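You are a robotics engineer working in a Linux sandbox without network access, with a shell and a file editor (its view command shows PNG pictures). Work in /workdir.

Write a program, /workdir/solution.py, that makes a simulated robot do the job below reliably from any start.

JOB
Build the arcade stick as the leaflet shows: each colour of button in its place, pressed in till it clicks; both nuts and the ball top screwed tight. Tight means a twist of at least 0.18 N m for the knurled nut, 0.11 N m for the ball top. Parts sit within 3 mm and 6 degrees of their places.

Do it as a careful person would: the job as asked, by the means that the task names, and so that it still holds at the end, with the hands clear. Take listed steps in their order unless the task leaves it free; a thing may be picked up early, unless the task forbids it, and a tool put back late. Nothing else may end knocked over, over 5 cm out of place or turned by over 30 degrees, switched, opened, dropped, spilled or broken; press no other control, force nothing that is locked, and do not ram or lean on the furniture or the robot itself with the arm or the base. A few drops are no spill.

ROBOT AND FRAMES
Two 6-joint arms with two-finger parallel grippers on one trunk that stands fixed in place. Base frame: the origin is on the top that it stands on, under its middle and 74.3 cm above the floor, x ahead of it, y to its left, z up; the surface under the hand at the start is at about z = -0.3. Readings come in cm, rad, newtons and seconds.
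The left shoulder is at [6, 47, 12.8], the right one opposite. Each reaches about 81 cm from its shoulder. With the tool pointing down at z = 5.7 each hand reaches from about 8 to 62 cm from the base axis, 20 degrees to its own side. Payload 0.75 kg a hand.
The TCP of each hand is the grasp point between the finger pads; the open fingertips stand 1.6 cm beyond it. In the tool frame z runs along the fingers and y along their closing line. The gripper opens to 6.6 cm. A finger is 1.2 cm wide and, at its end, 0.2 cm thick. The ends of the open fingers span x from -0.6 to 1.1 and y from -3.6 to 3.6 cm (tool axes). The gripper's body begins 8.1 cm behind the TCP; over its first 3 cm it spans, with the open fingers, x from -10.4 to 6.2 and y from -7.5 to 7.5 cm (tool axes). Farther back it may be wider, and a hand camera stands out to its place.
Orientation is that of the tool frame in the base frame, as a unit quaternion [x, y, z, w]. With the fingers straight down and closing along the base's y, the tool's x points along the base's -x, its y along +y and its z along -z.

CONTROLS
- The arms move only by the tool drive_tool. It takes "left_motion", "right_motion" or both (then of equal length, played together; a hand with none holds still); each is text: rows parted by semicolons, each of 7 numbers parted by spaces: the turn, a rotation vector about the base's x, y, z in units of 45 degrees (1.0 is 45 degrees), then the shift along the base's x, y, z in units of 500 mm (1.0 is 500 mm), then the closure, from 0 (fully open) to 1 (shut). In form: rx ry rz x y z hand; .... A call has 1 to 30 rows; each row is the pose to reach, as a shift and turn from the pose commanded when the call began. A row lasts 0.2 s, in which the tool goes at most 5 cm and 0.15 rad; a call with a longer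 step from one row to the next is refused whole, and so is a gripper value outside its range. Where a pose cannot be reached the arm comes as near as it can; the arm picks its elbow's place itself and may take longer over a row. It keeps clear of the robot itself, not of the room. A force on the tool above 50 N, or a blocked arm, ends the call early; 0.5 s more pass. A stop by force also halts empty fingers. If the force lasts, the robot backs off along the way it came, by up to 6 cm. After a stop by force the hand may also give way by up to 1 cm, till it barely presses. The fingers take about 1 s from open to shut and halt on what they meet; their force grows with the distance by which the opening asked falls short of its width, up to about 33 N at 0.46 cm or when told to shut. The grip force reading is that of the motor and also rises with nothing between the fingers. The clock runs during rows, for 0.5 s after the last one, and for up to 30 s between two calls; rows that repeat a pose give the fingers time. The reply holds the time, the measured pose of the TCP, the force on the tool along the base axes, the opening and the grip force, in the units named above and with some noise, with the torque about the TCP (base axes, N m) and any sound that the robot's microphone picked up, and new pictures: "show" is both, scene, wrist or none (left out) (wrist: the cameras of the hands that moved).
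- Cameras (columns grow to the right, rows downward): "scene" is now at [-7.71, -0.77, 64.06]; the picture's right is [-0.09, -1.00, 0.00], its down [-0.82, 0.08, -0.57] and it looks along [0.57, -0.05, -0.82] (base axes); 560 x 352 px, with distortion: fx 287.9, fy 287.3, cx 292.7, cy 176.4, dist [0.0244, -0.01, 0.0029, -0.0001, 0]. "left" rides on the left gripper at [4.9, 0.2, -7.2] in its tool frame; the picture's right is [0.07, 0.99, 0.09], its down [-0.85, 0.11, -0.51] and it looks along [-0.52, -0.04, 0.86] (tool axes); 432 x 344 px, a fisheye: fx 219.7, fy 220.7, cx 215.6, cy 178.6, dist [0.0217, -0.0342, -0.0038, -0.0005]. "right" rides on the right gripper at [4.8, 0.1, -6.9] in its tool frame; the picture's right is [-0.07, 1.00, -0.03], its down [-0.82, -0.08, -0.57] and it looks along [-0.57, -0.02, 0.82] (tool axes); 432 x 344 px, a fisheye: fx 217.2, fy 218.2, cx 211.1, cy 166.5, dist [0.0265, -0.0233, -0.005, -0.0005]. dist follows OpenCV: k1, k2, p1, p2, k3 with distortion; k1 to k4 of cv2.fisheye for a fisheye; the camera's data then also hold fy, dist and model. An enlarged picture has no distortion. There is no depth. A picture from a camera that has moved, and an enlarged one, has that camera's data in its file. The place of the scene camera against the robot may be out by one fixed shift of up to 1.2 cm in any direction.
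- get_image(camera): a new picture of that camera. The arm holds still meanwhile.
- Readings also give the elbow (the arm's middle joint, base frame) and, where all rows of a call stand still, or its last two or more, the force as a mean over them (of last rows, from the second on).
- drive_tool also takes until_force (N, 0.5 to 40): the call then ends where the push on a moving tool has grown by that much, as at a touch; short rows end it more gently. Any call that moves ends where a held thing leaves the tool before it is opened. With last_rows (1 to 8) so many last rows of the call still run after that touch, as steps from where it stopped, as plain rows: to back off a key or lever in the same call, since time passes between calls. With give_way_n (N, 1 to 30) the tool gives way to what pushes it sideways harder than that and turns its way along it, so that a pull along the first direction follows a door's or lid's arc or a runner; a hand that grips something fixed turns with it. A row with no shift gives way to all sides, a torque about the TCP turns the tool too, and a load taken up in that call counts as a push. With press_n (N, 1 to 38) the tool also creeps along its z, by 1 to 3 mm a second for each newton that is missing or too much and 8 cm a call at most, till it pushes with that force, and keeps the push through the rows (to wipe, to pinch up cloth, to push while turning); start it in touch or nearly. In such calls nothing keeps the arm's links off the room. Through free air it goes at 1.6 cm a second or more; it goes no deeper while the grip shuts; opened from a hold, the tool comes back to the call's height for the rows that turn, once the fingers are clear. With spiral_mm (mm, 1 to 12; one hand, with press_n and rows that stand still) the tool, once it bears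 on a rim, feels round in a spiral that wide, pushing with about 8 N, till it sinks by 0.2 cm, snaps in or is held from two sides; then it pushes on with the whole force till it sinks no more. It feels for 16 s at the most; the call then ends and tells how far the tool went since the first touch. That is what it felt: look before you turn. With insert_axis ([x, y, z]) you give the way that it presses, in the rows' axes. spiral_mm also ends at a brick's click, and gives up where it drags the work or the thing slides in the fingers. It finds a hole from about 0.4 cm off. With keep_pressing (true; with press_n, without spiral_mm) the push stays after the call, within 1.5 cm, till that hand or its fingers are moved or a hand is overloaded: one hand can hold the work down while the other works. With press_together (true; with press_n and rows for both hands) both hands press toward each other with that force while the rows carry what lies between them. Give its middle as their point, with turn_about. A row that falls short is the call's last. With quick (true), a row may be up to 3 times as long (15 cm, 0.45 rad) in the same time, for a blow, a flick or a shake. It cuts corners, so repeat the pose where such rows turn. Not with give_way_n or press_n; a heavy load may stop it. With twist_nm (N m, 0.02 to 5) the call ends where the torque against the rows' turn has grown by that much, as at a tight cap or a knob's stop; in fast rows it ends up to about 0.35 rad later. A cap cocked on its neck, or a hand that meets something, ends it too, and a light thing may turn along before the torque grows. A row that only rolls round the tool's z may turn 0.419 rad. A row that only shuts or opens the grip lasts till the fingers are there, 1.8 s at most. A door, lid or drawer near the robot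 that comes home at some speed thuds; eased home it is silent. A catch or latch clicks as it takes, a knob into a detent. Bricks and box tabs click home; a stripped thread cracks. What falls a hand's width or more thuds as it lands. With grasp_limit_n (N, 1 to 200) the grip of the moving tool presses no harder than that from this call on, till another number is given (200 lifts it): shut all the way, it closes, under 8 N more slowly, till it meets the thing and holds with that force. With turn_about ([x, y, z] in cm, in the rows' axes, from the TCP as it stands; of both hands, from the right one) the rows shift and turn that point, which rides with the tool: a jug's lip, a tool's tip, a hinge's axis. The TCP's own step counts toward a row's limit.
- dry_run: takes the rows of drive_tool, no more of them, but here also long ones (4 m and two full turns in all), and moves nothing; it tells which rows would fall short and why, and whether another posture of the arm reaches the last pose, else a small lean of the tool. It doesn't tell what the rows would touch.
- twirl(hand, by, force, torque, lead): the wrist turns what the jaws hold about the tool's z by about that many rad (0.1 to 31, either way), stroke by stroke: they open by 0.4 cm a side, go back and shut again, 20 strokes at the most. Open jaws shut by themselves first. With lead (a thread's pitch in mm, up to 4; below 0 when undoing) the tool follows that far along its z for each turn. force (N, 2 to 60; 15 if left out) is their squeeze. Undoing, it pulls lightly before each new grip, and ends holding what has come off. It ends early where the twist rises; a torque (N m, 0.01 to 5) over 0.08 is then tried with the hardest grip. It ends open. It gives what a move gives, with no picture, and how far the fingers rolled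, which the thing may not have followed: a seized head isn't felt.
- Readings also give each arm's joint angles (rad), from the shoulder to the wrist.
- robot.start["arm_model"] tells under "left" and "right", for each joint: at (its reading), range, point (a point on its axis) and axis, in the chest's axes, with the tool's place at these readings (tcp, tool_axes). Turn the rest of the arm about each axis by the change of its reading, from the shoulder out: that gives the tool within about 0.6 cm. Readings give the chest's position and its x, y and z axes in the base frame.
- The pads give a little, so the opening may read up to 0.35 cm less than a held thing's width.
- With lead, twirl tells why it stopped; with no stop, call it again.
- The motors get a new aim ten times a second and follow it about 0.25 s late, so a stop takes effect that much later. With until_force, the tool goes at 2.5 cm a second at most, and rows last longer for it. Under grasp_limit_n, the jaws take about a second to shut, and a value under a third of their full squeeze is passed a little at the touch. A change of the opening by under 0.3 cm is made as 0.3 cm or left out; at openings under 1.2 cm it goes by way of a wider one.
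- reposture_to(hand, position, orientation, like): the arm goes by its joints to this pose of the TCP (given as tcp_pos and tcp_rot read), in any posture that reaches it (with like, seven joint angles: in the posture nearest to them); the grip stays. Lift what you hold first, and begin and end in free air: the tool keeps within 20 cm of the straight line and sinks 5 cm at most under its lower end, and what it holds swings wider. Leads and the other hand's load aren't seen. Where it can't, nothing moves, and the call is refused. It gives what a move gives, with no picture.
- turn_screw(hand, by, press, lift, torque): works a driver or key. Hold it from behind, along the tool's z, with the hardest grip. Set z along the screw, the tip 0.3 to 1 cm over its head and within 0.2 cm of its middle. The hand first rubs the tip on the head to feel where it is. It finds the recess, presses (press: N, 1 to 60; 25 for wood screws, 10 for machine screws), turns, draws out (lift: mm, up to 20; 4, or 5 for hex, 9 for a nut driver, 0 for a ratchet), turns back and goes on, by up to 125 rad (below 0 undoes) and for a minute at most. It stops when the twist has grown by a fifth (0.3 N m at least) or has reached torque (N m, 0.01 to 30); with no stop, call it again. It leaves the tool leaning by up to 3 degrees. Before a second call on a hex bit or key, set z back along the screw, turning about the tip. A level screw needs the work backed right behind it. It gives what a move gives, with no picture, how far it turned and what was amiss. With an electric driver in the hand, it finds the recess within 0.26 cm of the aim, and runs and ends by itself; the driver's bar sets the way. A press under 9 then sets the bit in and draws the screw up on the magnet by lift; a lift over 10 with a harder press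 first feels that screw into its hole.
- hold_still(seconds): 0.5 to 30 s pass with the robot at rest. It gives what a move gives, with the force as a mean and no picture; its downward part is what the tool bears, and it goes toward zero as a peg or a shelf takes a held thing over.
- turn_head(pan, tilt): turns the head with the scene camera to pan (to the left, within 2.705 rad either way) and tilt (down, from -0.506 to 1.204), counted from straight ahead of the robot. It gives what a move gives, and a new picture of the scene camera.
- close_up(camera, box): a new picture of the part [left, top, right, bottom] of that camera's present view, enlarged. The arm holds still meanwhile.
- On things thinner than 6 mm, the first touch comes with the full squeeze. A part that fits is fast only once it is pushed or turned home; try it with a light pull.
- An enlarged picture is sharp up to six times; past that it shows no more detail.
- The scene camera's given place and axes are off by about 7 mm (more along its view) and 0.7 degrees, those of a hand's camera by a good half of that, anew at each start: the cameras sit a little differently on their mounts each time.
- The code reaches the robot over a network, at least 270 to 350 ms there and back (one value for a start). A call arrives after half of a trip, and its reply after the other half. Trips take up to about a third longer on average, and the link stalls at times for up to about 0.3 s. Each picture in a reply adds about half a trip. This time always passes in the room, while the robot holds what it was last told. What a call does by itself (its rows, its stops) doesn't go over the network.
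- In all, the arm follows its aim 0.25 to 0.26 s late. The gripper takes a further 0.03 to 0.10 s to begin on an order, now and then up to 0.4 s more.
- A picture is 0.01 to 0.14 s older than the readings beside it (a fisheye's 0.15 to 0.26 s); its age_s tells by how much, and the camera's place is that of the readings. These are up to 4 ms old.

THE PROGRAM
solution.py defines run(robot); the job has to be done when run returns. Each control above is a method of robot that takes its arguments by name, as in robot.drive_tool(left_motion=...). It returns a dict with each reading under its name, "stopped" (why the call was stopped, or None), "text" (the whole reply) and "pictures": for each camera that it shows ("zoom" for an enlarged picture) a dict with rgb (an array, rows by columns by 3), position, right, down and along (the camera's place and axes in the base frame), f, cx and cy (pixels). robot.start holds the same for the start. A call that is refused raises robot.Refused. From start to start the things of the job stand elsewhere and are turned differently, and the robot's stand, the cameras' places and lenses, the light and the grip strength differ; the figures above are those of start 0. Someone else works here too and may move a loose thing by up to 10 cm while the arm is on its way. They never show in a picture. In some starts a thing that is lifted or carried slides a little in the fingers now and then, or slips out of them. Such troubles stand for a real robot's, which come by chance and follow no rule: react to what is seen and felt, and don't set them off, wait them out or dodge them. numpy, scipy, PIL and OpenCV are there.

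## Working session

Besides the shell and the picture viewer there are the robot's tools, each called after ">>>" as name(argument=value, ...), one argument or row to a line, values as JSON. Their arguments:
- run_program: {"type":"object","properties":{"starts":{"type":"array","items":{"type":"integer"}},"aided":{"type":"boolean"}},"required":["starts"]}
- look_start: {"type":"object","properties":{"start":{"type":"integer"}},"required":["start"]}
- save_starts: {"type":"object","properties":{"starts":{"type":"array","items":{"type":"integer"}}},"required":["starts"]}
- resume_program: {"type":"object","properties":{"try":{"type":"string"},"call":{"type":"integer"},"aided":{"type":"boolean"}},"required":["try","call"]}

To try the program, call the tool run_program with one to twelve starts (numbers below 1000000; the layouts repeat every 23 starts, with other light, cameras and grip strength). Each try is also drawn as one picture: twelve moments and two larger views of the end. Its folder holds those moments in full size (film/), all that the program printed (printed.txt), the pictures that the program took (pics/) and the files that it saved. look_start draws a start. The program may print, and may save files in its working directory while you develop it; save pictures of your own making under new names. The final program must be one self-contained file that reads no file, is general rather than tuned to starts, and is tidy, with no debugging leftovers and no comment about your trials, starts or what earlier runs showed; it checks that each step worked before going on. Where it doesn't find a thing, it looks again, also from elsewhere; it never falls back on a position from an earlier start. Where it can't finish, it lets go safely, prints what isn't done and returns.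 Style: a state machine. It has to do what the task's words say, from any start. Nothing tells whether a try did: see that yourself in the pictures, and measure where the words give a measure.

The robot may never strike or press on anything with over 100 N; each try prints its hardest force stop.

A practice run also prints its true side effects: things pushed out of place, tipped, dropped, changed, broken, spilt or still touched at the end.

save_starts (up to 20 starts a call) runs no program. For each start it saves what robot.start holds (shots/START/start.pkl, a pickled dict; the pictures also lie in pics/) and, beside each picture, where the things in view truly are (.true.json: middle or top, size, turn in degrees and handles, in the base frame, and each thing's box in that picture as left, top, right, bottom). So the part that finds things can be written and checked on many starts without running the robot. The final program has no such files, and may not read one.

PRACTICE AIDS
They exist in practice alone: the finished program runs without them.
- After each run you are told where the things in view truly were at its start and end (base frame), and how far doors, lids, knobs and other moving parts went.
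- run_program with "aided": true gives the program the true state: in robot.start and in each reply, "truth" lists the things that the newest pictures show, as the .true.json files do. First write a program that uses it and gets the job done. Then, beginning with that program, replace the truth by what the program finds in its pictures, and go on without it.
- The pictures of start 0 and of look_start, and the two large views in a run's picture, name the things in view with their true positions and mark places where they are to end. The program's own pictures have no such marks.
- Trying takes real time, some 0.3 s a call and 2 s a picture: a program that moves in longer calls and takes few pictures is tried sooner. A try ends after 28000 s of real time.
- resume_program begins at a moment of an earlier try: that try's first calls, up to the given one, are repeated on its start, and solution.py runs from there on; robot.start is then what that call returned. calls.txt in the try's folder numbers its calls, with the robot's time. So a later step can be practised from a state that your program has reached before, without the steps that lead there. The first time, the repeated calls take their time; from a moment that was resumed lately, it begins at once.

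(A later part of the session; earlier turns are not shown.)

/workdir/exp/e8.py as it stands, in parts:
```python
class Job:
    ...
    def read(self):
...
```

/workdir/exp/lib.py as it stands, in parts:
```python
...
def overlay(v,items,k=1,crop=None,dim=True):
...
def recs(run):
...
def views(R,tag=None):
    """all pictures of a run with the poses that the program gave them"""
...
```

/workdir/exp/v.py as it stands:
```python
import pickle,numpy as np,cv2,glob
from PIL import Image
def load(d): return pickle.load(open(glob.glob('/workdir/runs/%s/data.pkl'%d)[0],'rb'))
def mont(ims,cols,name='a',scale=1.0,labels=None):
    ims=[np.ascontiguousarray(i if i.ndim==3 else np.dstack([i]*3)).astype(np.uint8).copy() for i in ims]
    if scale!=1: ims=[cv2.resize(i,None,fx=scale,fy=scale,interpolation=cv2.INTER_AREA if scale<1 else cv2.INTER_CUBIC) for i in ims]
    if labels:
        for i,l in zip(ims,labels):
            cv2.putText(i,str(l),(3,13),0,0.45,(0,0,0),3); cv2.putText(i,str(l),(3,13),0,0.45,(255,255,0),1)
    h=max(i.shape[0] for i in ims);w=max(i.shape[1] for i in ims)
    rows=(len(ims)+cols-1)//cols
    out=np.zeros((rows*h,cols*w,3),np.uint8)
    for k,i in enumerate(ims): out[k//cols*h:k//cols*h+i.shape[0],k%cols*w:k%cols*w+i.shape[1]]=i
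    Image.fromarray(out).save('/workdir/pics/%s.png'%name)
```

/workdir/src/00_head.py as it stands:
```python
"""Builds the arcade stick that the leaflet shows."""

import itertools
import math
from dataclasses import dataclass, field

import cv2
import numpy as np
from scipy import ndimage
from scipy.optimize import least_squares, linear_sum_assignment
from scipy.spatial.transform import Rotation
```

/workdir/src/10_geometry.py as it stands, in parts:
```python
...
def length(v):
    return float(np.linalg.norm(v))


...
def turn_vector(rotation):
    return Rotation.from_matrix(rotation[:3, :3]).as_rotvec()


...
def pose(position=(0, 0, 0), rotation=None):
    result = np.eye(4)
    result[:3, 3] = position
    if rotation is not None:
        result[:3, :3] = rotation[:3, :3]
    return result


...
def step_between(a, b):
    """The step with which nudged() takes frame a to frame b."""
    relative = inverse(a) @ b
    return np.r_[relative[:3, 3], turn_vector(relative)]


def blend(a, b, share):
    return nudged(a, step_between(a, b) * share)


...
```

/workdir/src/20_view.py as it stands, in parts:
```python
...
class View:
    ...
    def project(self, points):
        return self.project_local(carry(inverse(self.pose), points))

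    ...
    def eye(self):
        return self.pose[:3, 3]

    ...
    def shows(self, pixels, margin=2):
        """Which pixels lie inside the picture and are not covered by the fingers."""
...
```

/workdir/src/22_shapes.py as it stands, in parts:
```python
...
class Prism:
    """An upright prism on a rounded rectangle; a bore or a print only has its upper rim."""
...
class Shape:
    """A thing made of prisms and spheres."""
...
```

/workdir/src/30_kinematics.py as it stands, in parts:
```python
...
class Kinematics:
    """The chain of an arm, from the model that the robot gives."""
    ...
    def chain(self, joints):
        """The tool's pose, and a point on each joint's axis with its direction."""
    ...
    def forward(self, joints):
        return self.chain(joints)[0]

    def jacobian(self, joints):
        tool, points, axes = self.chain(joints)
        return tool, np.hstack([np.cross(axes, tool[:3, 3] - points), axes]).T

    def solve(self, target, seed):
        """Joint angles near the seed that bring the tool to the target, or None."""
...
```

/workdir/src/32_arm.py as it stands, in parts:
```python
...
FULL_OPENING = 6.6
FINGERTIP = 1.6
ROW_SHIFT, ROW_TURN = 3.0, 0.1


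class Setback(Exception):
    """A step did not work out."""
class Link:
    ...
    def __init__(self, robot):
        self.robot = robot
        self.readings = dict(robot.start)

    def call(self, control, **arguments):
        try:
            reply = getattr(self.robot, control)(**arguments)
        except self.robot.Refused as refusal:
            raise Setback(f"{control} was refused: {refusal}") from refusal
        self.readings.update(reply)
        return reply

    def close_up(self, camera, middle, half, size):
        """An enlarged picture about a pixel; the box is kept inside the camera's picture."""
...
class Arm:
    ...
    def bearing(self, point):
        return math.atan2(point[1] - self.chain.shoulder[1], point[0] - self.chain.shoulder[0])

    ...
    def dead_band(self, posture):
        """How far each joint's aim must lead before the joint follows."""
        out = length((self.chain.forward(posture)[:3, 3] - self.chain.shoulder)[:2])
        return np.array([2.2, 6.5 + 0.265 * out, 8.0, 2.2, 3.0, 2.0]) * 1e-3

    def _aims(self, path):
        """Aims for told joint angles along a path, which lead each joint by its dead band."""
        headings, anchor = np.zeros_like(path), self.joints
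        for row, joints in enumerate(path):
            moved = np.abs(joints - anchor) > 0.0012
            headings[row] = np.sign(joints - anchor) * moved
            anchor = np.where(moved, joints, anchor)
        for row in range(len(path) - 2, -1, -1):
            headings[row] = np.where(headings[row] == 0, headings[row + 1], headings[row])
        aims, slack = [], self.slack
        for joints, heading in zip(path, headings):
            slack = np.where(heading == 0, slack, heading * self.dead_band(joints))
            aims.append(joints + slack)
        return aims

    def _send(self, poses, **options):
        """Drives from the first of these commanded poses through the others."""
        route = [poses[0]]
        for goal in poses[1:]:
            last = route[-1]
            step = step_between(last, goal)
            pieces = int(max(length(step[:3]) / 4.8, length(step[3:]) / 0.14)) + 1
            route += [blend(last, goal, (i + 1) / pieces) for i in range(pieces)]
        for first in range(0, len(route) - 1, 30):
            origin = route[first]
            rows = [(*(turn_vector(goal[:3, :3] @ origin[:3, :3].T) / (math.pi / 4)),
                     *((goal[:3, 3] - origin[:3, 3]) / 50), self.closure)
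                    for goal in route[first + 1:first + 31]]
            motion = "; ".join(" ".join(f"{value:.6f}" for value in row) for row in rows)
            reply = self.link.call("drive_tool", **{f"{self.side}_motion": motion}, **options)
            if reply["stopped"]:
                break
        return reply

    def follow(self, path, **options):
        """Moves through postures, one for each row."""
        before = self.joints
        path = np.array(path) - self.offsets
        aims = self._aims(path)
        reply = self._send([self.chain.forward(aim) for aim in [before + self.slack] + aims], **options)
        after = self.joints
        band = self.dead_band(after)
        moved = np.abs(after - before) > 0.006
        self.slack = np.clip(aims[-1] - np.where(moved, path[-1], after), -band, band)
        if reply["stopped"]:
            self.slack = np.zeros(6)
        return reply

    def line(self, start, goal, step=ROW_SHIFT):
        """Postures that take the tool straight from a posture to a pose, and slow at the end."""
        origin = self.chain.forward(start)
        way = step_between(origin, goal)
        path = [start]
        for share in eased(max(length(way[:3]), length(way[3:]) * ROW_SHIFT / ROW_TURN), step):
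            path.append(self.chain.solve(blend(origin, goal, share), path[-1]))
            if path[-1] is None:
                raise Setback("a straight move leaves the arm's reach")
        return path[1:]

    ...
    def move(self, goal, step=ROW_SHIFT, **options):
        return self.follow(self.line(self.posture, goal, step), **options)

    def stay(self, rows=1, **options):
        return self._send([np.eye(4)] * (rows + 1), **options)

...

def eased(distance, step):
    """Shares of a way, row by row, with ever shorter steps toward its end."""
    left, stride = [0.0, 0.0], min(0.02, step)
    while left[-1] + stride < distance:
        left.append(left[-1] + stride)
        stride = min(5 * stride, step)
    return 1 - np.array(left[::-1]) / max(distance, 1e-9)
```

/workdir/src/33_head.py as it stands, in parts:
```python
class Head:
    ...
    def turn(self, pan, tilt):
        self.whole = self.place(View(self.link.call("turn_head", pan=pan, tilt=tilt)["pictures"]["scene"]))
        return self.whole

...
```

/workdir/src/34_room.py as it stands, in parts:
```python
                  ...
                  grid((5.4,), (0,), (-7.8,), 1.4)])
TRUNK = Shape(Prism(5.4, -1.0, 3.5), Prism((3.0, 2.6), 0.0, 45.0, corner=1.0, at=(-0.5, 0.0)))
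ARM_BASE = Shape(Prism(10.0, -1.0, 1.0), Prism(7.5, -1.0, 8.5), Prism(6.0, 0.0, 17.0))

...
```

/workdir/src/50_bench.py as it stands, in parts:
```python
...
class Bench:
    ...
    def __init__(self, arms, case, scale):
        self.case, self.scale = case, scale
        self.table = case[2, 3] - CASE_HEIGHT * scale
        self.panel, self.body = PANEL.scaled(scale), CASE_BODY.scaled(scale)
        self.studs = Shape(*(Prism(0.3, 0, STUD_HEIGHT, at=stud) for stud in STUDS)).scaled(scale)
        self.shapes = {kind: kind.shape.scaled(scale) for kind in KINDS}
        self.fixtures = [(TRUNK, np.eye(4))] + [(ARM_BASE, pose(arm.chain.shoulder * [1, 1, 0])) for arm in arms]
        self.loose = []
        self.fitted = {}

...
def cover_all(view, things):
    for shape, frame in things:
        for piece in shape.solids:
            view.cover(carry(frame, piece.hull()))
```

```bash
cd /workdir/exp && cat > g20.py <<'EOF'
from lib import *
for run in ('013_start6','013_start29'):
    R=recs(run); st=[r for r in R if r['kind']=='start'][0]; K=Kinematics(st['model']['left'],st['chest'])
    T=[r for r in R if r['kind']=='trim']
    for tag in ('0.015','0.03','0.08'):
        lat=np.array([r['e'] for r in T if r['tag']==tag and r['i']<3])*10; des=np.array([r['e'] for r in T if r['tag']==tag and r['i']==3])*10
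        print(run,tag,'lat rms',np.sqrt((lat**2).mean(0)),'max',np.abs(lat).max(0),'desc mean',des.mean(0),'sd',des.std(0),'rows',np.mean([r['rows'] for r in T if r['tag']==tag and r['i']<3]),np.mean([r['rows'] for r in T if r['tag']==tag and r['i']==3]))
    P=[r for r in R if r['kind']=='press']
    C={r['n']:r for r in R if r['kind']=='call'}
    A=[];B=[]
    for r in P:
        if r['w'][2]<9: continue
        Tt,J=K.jacobian(r['q1']); J=J.copy(); J[:3]/=100
        tau=-J.T@r['w']; A.append(r['aim1']-r['q1']); B.append(tau)
    A=np.array(A);B=np.array(B)
    for j in range(6):
        c=np.polyfit(A[:,j],B[:,j],1); print('  joint',j,'Kp %.0f off %.2f res %.2f range'%(c[0],c[1],(np.polyval(c,A[:,j])-B[:,j]).std()),A[:,j].min().round(3),A[:,j].max().round(3))
EOF
python3 g20.py
```

```text
013_start6 0.015 lat rms [1.03 0.77 1.17] max [2.24 1.68 3.  ] desc mean [-2.05 -0.28 -1.33] sd [2.01 0.79 2.26] rows 12.833333333333334 52.833333333333336
013_start6 0.03 lat rms [0.84 0.61 1.53] max [1.82 1.55 3.9 ] desc mean [-1.32 -0.22 -3.33] sd [2.37 0.5  4.65] rows 4.944444444444445 38.833333333333336
013_start6 0.08 lat rms [0.88 0.55 1.13] max [2.67 1.2  2.9 ] desc mean [0.78 0.18 1.42] sd [0.76 0.63 0.83] rows 2.7222222222222223 5.833333333333333
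  joint 0 Kp 170 off -0.06 res 0.50 range -0.022 0.023
  joint 1 Kp 184 off 0.26 res 1.86 range 0.029 0.12
  joint 2 Kp 461 off -0.73 res 1.72 range 0.005 0.037
  joint 3 Kp 68 off -0.23 res 0.14 range -0.015 0.026
  joint 4 Kp 136 off -1.25 res 0.87 range -0.014 0.031
  joint 5 Kp 10 off 0.07 res 0.05 range -0.006 0.006
013_start29 0.015 lat rms [0.88 0.67 1.43] max [1.8  1.63 3.7 ] desc mean [ 0.27 -0.13 -0.27] sd [2.1  0.27 2.86] rows 11.277777777777779 56.5
013_start29 0.03 lat rms [0.69 0.37 1.21] max [1.96 0.75 3.  ] desc mean [-0.62 -0.13  0.47] sd [2.1  0.22 2.27] rows 5.166666666666667 20.333333333333332
013_start29 0.08 lat rms [0.79 0.62 1.13] max [1.64 1.4  2.7 ] desc mean [-1.83 -0.48 -3.13] sd [2.74 0.52 4.82] rows 2.5555555555555554 15.5
  joint 0 Kp 160 off -0.05 res 0.27 range -0.023 0.022
  joint 1 Kp 177 off 1.38 res 1.89 range 0.026 0.121
  joint 2 Kp 422 off 0.79 res 2.28 range 0.006 0.036
  joint 3 Kp 69 off -0.05 res 0.21 range -0.014 0.02
  joint 4 Kp 156 off -0.86 res 0.81 range 0.001 0.036
  joint 5 Kp 1 off 0.05 res 0.04 range -0.008 0.007
```

```bash
cd /workdir/exp && head -c 600 ../runs/013_start6/calls.txt; echo; cat > g21.py <<'EOF'
from lib import *
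R=recs('013_start6')
T=[r for r in R if r['kind']=='trim']
f=lambda v:' '.join('%5.1f'%x for x in v)
for r in T[:36]: print(r['tag'].ljust(5),r['i'],'%3d'%r['rows'],'|',f(r['dq']*1e3),'|',f(r['got']*1e3),'|',f(r['s0']*1e3),'|',f(r['e']*10))
EOF
python3 g21.py
```

```text
1 1.5 s drive_tool
2 4.6 s drive_tool
3 6.6 s drive_tool
4 10.1 s drive_tool
5 14.2 s drive_tool
6 17.4 s drive_tool
7 24.4 s drive_tool
8 31.2 s drive_tool
9 33.5 s drive_tool
10 35.5 s drive_tool
11 37.4 s drive_tool
12 40.3 s drive_tool
13 42.0 s drive_tool
14 43.7 s drive_tool
15 50.6 s drive_tool
16 57.4 s drive_tool
17 62.5 s drive_tool
18 64.5 s drive_tool
19 66.6 s drive_tool
20 68.5 s drive_tool
21 70.3 s drive_tool
22 72.1 s drive_tool
23 74.5 s drive_tool
24 76.6 s drive_tool
25 78.7 s drive_tool
26 83.0 s drive_tool
27 84.6 s drive_tool
28 89.9 s drive_tool
29 96.8 s drive_tool
30 
0.015 0  11 |   0.0   0.0   0.0  -3.7  -1.6   0.8 |  -4.0  -0.5   2.9  -0.0  -2.4  -6.0 |  -1.8  19.7   8.0   2.2  -3.0  -1.6 |  -0.6   1.3  -0.6
0.015 1  14 |   0.0   0.0   0.0   6.0  -1.3  -1.2 |   2.4   4.2  -1.3   0.0  -2.8  10.4 |  -2.2  19.7   8.0  -2.2  -3.0  -2.0 |   0.5  -0.0  -1.7
0.015 2  10 |   0.0   0.0   0.0  -2.0  -4.1   0.4 |   0.0   0.4  -0.6   0.0   0.3   0.0 |   2.2  19.7  -8.0   2.2  -3.0   2.0 |  -0.7  -0.4  -0.0
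0.015 3  65 |   0.0   3.1   8.3  -0.0 -11.4   0.0 |  -0.7  -1.2  28.8   1.9 -23.5  -5.1 |   2.2  19.3  -7.4  -2.2  -3.0   2.0 |  -2.9  -0.1  -3.8
0.03  0   8 |   0.0   0.0   0.0  -2.7   2.4   0.5 |   0.9  -1.4  14.6  -4.2  -7.3   3.8 |   2.2 -19.8   8.0   2.2  -3.0  -1.6 |  -1.8  -0.2  -3.6
0.03  1   2 |   0.0   0.0   0.0  -1.3  -1.7   0.3 |   0.0   0.0   0.0   0.0   0.0   0.0 |   1.3 -19.8   8.0  -2.2  -3.0   2.0 |  -0.3  -0.3  -0.0
0.03  2   2 |   0.0   0.0   0.0  -2.5  -0.2   0.5 |   0.0   0.0   0.0   0.0   0.0   0.0 |   1.3 -19.7   8.0  -2.2  -3.0   2.0 |  -0.0  -0.5  -0.0
0.03  3  79 |   0.0   3.2   8.2  -0.0 -11.4   0.0 |   2.1  21.7  13.5  -4.6  -9.2  -2.7 |   1.3 -19.7   8.0  -2.2  -3.0   2.0 |  -2.7  -0.2 -10.7
0.08  0   3 |   0.0   0.0   0.0   0.7   3.3  -0.1 |   0.4   1.2   3.2  -0.0  -2.3   0.4 |   2.2  19.7   8.0  -2.2  -3.0   0.9 |   0.3  -0.1  -1.5
0.08  1   3 |   0.0   0.0   0.0  -2.8   2.1   0.6 |   2.0   5.6   0.6  -6.5  13.8   3.4 |   1.8  19.7   8.0  -2.2  -3.0   0.4 |  -2.7  -0.3  -2.9
0.08  2   2 |   0.0   0.0   0.0   1.3  -0.2  -0.3 |   0.0  -0.1  -0.2  -0.0   2.3  -0.0 |   2.2  19.7   7.4  -2.2   3.0   2.0 |  -0.4   0.3   0.1
0.08  3   6 |   0.0   3.2   8.1  -0.0 -11.4   0.1 |   1.4   1.1   2.8   0.1  -9.9   1.4 |   2.2  19.6   7.6   2.2   3.0   2.0 |   1.2  -0.7   2.6
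0.015 0  15 |   0.0   0.0   0.0   1.1   3.5  -0.2 |  -0.2  -0.8   7.5  -0.1  -2.7  -0.2 |   2.2  19.7   8.0  -2.2  -3.0   2.0 |  -0.7   0.3  -1.8
0.015 1   2 |   0.0   0.0   0.0   1.3  -0.0  -0.3 |  -1.0   0.5  -0.2  10.2   1.8  -3.1 |   2.2  19.7   8.0   2.2  -3.0   2.0 |  -0.3  -1.3  -0.2
0.015 2  20 |   0.0   0.0   0.0  -4.5  -5.9   1.0 |   2.8   5.3  -3.5 -10.2  -1.9   7.0 |   2.2  19.2   8.0   2.2   3.0  -2.0 |  -0.1  -0.3  -1.6
0.015 3  65 |   0.0   3.3   8.1  -0.0 -11.4   0.1 |  -1.4   1.1  15.9   1.9  -7.0   0.2 |   2.2  19.7  -8.0  -2.2  -3.0   2.0 |  -2.9   0.3  -1.2
0.03  0  14 |   0.0   0.0   0.0   8.4  12.4  -1.8 |   1.0   4.3   1.8   5.6  18.0  -0.1 |  -0.3  19.7   8.0   2.2  -3.0  -2.0 |  -1.8   0.0  -2.6
0.03  1   2 |   0.0   0.0   0.0   1.9   0.8  -0.4 |   0.0   0.0   0.0   0.0   0.0   0.0 |   2.2  19.7   8.0   2.2   3.0  -2.0 |   0.2   0.4  -0.0
0.03  2   6 |   0.0   0.0   0.0  -1.0  -1.0   0.2 |  -0.8   0.0  -0.0   2.0   0.1  -1.2 |   2.2  19.6   8.0   2.2   3.0  -2.0 |  -0.2  -0.2  -0.0
0.03  3  14 |  -0.0   3.2   8.1   0.0 -11.4  -0.1 |   0.4   4.9  -0.2  -1.9  -8.7   0.8 |   2.2  19.6   8.0   2.2  -3.0  -2.0 |   1.6   0.2   1.6
0.08  0   4 |   0.0   0.0   0.0   5.3  -9.4  -1.1 |   0.0   1.7  -0.3   0.1  -5.5  -0.0 |   2.0  19.7   8.0  -2.2  -3.0  -2.0 |  -0.8   1.0  -0.8
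0.08  1   4 |   0.0   0.0   0.0  -9.4   1.5   2.0 |  -0.2   0.0   1.7  -6.2   0.2  -0.9 |   2.0  19.7   8.0   2.2  -3.0  -2.0 |  -0.2  -0.5  -0.5
0.08  2   3 |   0.0   0.0   0.0  -3.0  -3.0   0.6 |  -0.4   0.1   1.6  -4.0  -5.7   6.4 |   2.2  19.7   8.0  -2.2   3.0   2.0 |   0.1   0.4  -0.5
0.08  3   6 |   0.0   3.2   8.2  -0.0 -11.4   0.1 |  -0.8  -0.3   9.8   2.1 -13.4  -1.2 |   2.2  19.6   8.0  -2.2  -3.0   2.0 |   0.1  -0.0   1.3
0.015 0  15 |   0.0   0.0   0.0   7.5   2.5  -1.5 |  -3.6   0.6   5.9   7.9   5.7  -5.2 |  -2.2  19.7   8.0   2.2  -3.0  -2.0 |  -2.2   1.7  -2.0
0.015 1  10 |   0.0   0.0   0.0  -0.5  -0.8   0.1 |   0.2   1.6  -2.1   0.0  -1.5   0.2 |  -2.2  19.1   8.0   2.2   3.0  -2.0 |   0.6  -0.2  -0.2
0.015 2  16 |   0.0   0.0   0.0   3.0   5.6  -0.6 |   0.0   2.0  -1.2   5.9   7.3  -1.1 |  -2.2  19.6  -8.0   2.2  -3.0  -2.0 |  -0.1  -0.6  -0.6
0.015 3  61 |  -0.0   3.2   8.2   0.0 -11.4  -0.1 |  -1.3  -2.3  25.9  -0.1 -17.6  -1.5 |  -2.2  19.7  -8.0   2.2   3.0  -2.0 |  -3.3   0.6  -2.4
0.03  0   6 |   0.0   0.0   0.0   4.3   0.4  -0.9 |  -0.6   0.1  13.1   2.0 -13.2  -1.1 |  -2.2 -19.7   8.0  -2.1  -3.0  -2.0 |  -0.7   0.8  -3.9
0.03  1   1 |   0.0   0.0   0.0  -0.4   0.4   0.1 |   0.0   0.0   0.0   0.0   0.0   0.0 |  -1.6 -19.7   8.0   2.2  -3.0  -2.0 |   0.1  -0.1  -0.0
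0.03  2   2 |   0.0   0.0   0.0   2.3  -0.1  -0.5 |   0.0   0.0   0.0   0.0   0.0   0.0 |  -1.6 -19.7   8.0   2.2  -3.0  -2.0 |  -0.0   0.5  -0.0
0.03  3  79 |  -0.0   3.2   8.1   0.0 -11.4  -0.0 |   0.1  14.5  15.4   1.7 -13.8  -0.4 |  -1.6 -19.7   8.0   2.2  -3.0  -2.0 |  -2.0  -0.4  -7.7
0.08  0   3 |   0.0   0.0   0.0  -4.0  -2.8   0.8 |  -2.0   2.3   0.9  -0.1   0.8   0.0 |  -2.2  19.7   8.0   2.2  -3.0  -2.0 |  -1.0   0.2  -1.4
0.08  1   3 |   0.0   0.0   0.0   3.8  -1.4  -0.8 |  -0.4  -0.2   4.2   2.2  -9.9  -6.9 |  -2.2  19.7   7.1  -2.2  -3.0   2.0 |   0.6   0.5  -1.1
0.08  2   1 |   0.0   0.0   0.0   2.4  -3.2  -0.5 |   0.0   0.0   0.0   0.0   0.0   0.0 |  -1.8  19.7   8.0   2.2  -3.0  -2.0 |  -0.7   0.5   0.0
0.08  3   6 |  -0.0   3.1   8.3  -0.0 -11.4  -0.0 |   0.2   4.8  -0.3   0.1  -6.5  -1.8 |  -1.8  19.7   8.0   2.2  -3.0  -2.0 |   1.2  -0.1   1.7
```

```bash
cd /workdir
python3 - <<'EOF'
import re
p='src/32_arm.py'; s=open(p).read()
s=s.replace('''ROW_SHIFT, ROW_TURN = 3.0, 0.1
''','''ROW_SHIFT, ROW_TURN = 3.0, 0.1
SHOULDER, WRIST = 1, slice(3, 6)
JOINT_STIFFNESS = np.array([165.0, 180.0, 440.0, 68.0, 140.0, 30.0])
''')
s=s.replace('''        self.readings = dict(robot.start)

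''','''        self.readings = dict(robot.start)
        self.clicks = 0

''')
s=s.replace('''        self.readings.update(reply)
        return reply
''','''        self.readings.update(reply)
        self.clicks += bool(re.search(r"heard.*(snap|click)", reply["text"]))
        return reply
''')
s=s.replace('''        aims, slack = [], self.slack
        for joints, heading''','''        aims, slack = [], np.zeros(6)
        for joints, heading''')
a=s.index('    def _send('); b=s.index('    def line(')
s=s[:a]+'''    def _send(self, poses, **options):
        """Drives from the first of these commanded poses through the others."""
        route = [poses[0]]
        for goal in poses[1:]:
            last = route[-1]
            step = step_between(last, goal)
            pieces = int(max(length(step[:3]) / 4.8, length(step[3:]) / 0.14)) + 1
            route += [blend(last, goal, (i + 1) / pieces) for i in range(pieces)]
        for first in range(0, len(route) - 1, 30):
            origin = route[first]
            rows = [(*(turn_vector(goal[:3, :3] @ origin[:3, :3].T) / (math.pi / 4)),
                     *((goal[:3, 3] - origin[:3, 3]) / 50), self.closure)
                    for goal in route[first + 1:first + 31]]
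            motion = "; ".join(" ".join(f"{value:.6f}" for value in row) for row in rows)
            stopped = self.link.call("drive_tool", **{f"{self.side}_motion": motion}, **options)["stopped"]
            if stopped:
                self.slack = np.zeros(6)
                raise Setback(f"a move was stopped: {stopped}")

    def _drive(self, aims, **options):
        self._send([self.chain.forward(aim) for aim in (self.joints + self.slack, *aims)], **options)
        self.slack = aims[-1] - self.joints

    def follow(self, path, touching=False, **options):
        """Moves through postures, one for each row. In free air, where it ends tells the slack anew."""
        before = self.joints
        path = np.array(path) - self.offsets
        aims = self._aims(path)
        self._drive(aims, **options)
        if not touching:
            after = self.joints
            band = self.dead_band(after)
            self.slack = np.clip(aims[-1] - np.where(np.abs(after - before) > 0.006, path[-1], after), -band, band)

'''+s[b:]
a=s.index('    def stay('); b=s.index('def eased(')
s=s[:a]+'''    def sink(self, point, miss, dip, sway=0.0):
        """Dips the shoulder alone, so that the tool bears lightly on what it meets.

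        The wrist meanwhile makes up for a miss (x, y, yaw) of a point that rides with the tool,
        and sways that point about.
        """
        posture = self.posture
        jacobian = self.chain.jacobian(posture, point)[1][[0, 1, 5]]
        beats = np.arange(1, 19) * 2 * math.pi / 18 if sway else np.zeros(1)
        swaying = sway * np.c_[np.sin(3 * beats), 1.2 * np.sin(beats), 0.1 * np.sin(2 * beats)]
        shifts = np.vstack([swaying @ turn(Z * self.bearing(point)).T, np.zeros((3, 3))])
        path = np.tile(posture, (len(shifts), 1))
        path[:, WRIST] += np.linalg.solve(jacobian[:, WRIST], (shifts + miss - jacobian[:, SHOULDER] * dip / 2).T).T
        path[1:, SHOULDER] += dip
        self.follow(path, touching=True)

    def push(self, point, force):
        """Bears straight down with a point of the tool that is in touch."""
        joints = self.joints
        lead = -self.chain.jacobian(self.posture, point)[1][2] / 100 * force / JOINT_STIFFNESS
        aim = joints + lead + np.sign(lead) * self.dead_band(joints) * (np.abs(lead) > 0.002)
        self._drive([*np.linspace(joints + self.slack, aim, 6)[1:], aim, aim])

    def open_to(self, opening):
        """Sets the opening that the fingers take up during the next move."""
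        self.closure = float(np.clip(1 - opening / FULL_OPENING, 0, 1))

    def grip(self, opening):
        self.open_to(opening)
        self._send([np.eye(4)] * 3)

    def twirl(self, **arguments):
        reply = self.link.call("twirl", hand=self.side, **arguments)
        self.open_to(self.opening)
        self.slack = np.zeros(6)
        return reply["text"]


'''+s[b:]
open(p,'w').write(s)

p='src/30_kinematics.py'; s=open(p).read()
s=s.replace('''    def jacobian(self, joints):
        tool, points, axes = self.chain(joints)
        return tool, np.hstack([np.cross(axes, tool[:3, 3] - points), axes]).T
''','''    def jacobian(self, joints, point=None):
        """The tool's pose, and how the joints move the TCP or another point that rides with it."""
        tool, points, axes = self.chain(joints)
        return tool, np.hstack([np.cross(axes, (tool[:3, 3] if point is None else point) - points), axes]).T
''')
open(p,'w').write(s)

p='src/00_head.py'; s=open(p).read()
s=s.replace('import itertools\nimport math\nfrom dataclasses import dataclass, field','import enum\nimport itertools\nimport math\nimport re\nfrom dataclasses import dataclass')
open(p,'w').write(s)

p='src/34_room.py'; s=open(p).read()
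s=s.replace('''TRUNK = Shape(Prism(5.4, -1.0, 3.5), Prism((3.0, 2.6), 0.0, 45.0, corner=1.0, at=(-0.5, 0.0)))
''','''TRUNK = [(Shape(Prism(5.4, -1.0, 3.5)), np.eye(4)),
         (Shape(Prism((2.6, 2.6), 0.0, 45.0, corner=1.0)), pose(rotation=turn(-0.2 * Y)))]
''')
open(p,'w').write(s)
p='src/50_bench.py'; s=open(p).read()
s=s.replace("[(TRUNK, np.eye(4))] + [","TRUNK + [")
open(p,'w').write(s)
EOF
grep -h "heard" runs/012_start3/log.txt | head -3 | cut -c1-200; cd exp; cat > g22.py <<'EOF'
from lib import *
R=recs('011_start4'); V=views(R,'tile'); ims=[]
for v in V:
    if v.shows(v.project(np.array([[2.,0,0]]))).any():
        cover_all(v,TRUNK); ims.append(overlay(v,[]))
R=recs('012_start3'); V=views(R,'tile')
for v in V:
    if v.shows(v.project(np.array([[2.,0,0]]))).any():
        cover_all(v,TRUNK); ims.append(overlay(v,[]))
print(len(ims)); mont(ims[:4],2,'a')
EOF
python3 g22.py
```

```text
 124  276.6   >> drive_tool ['heard: snap']
4
```

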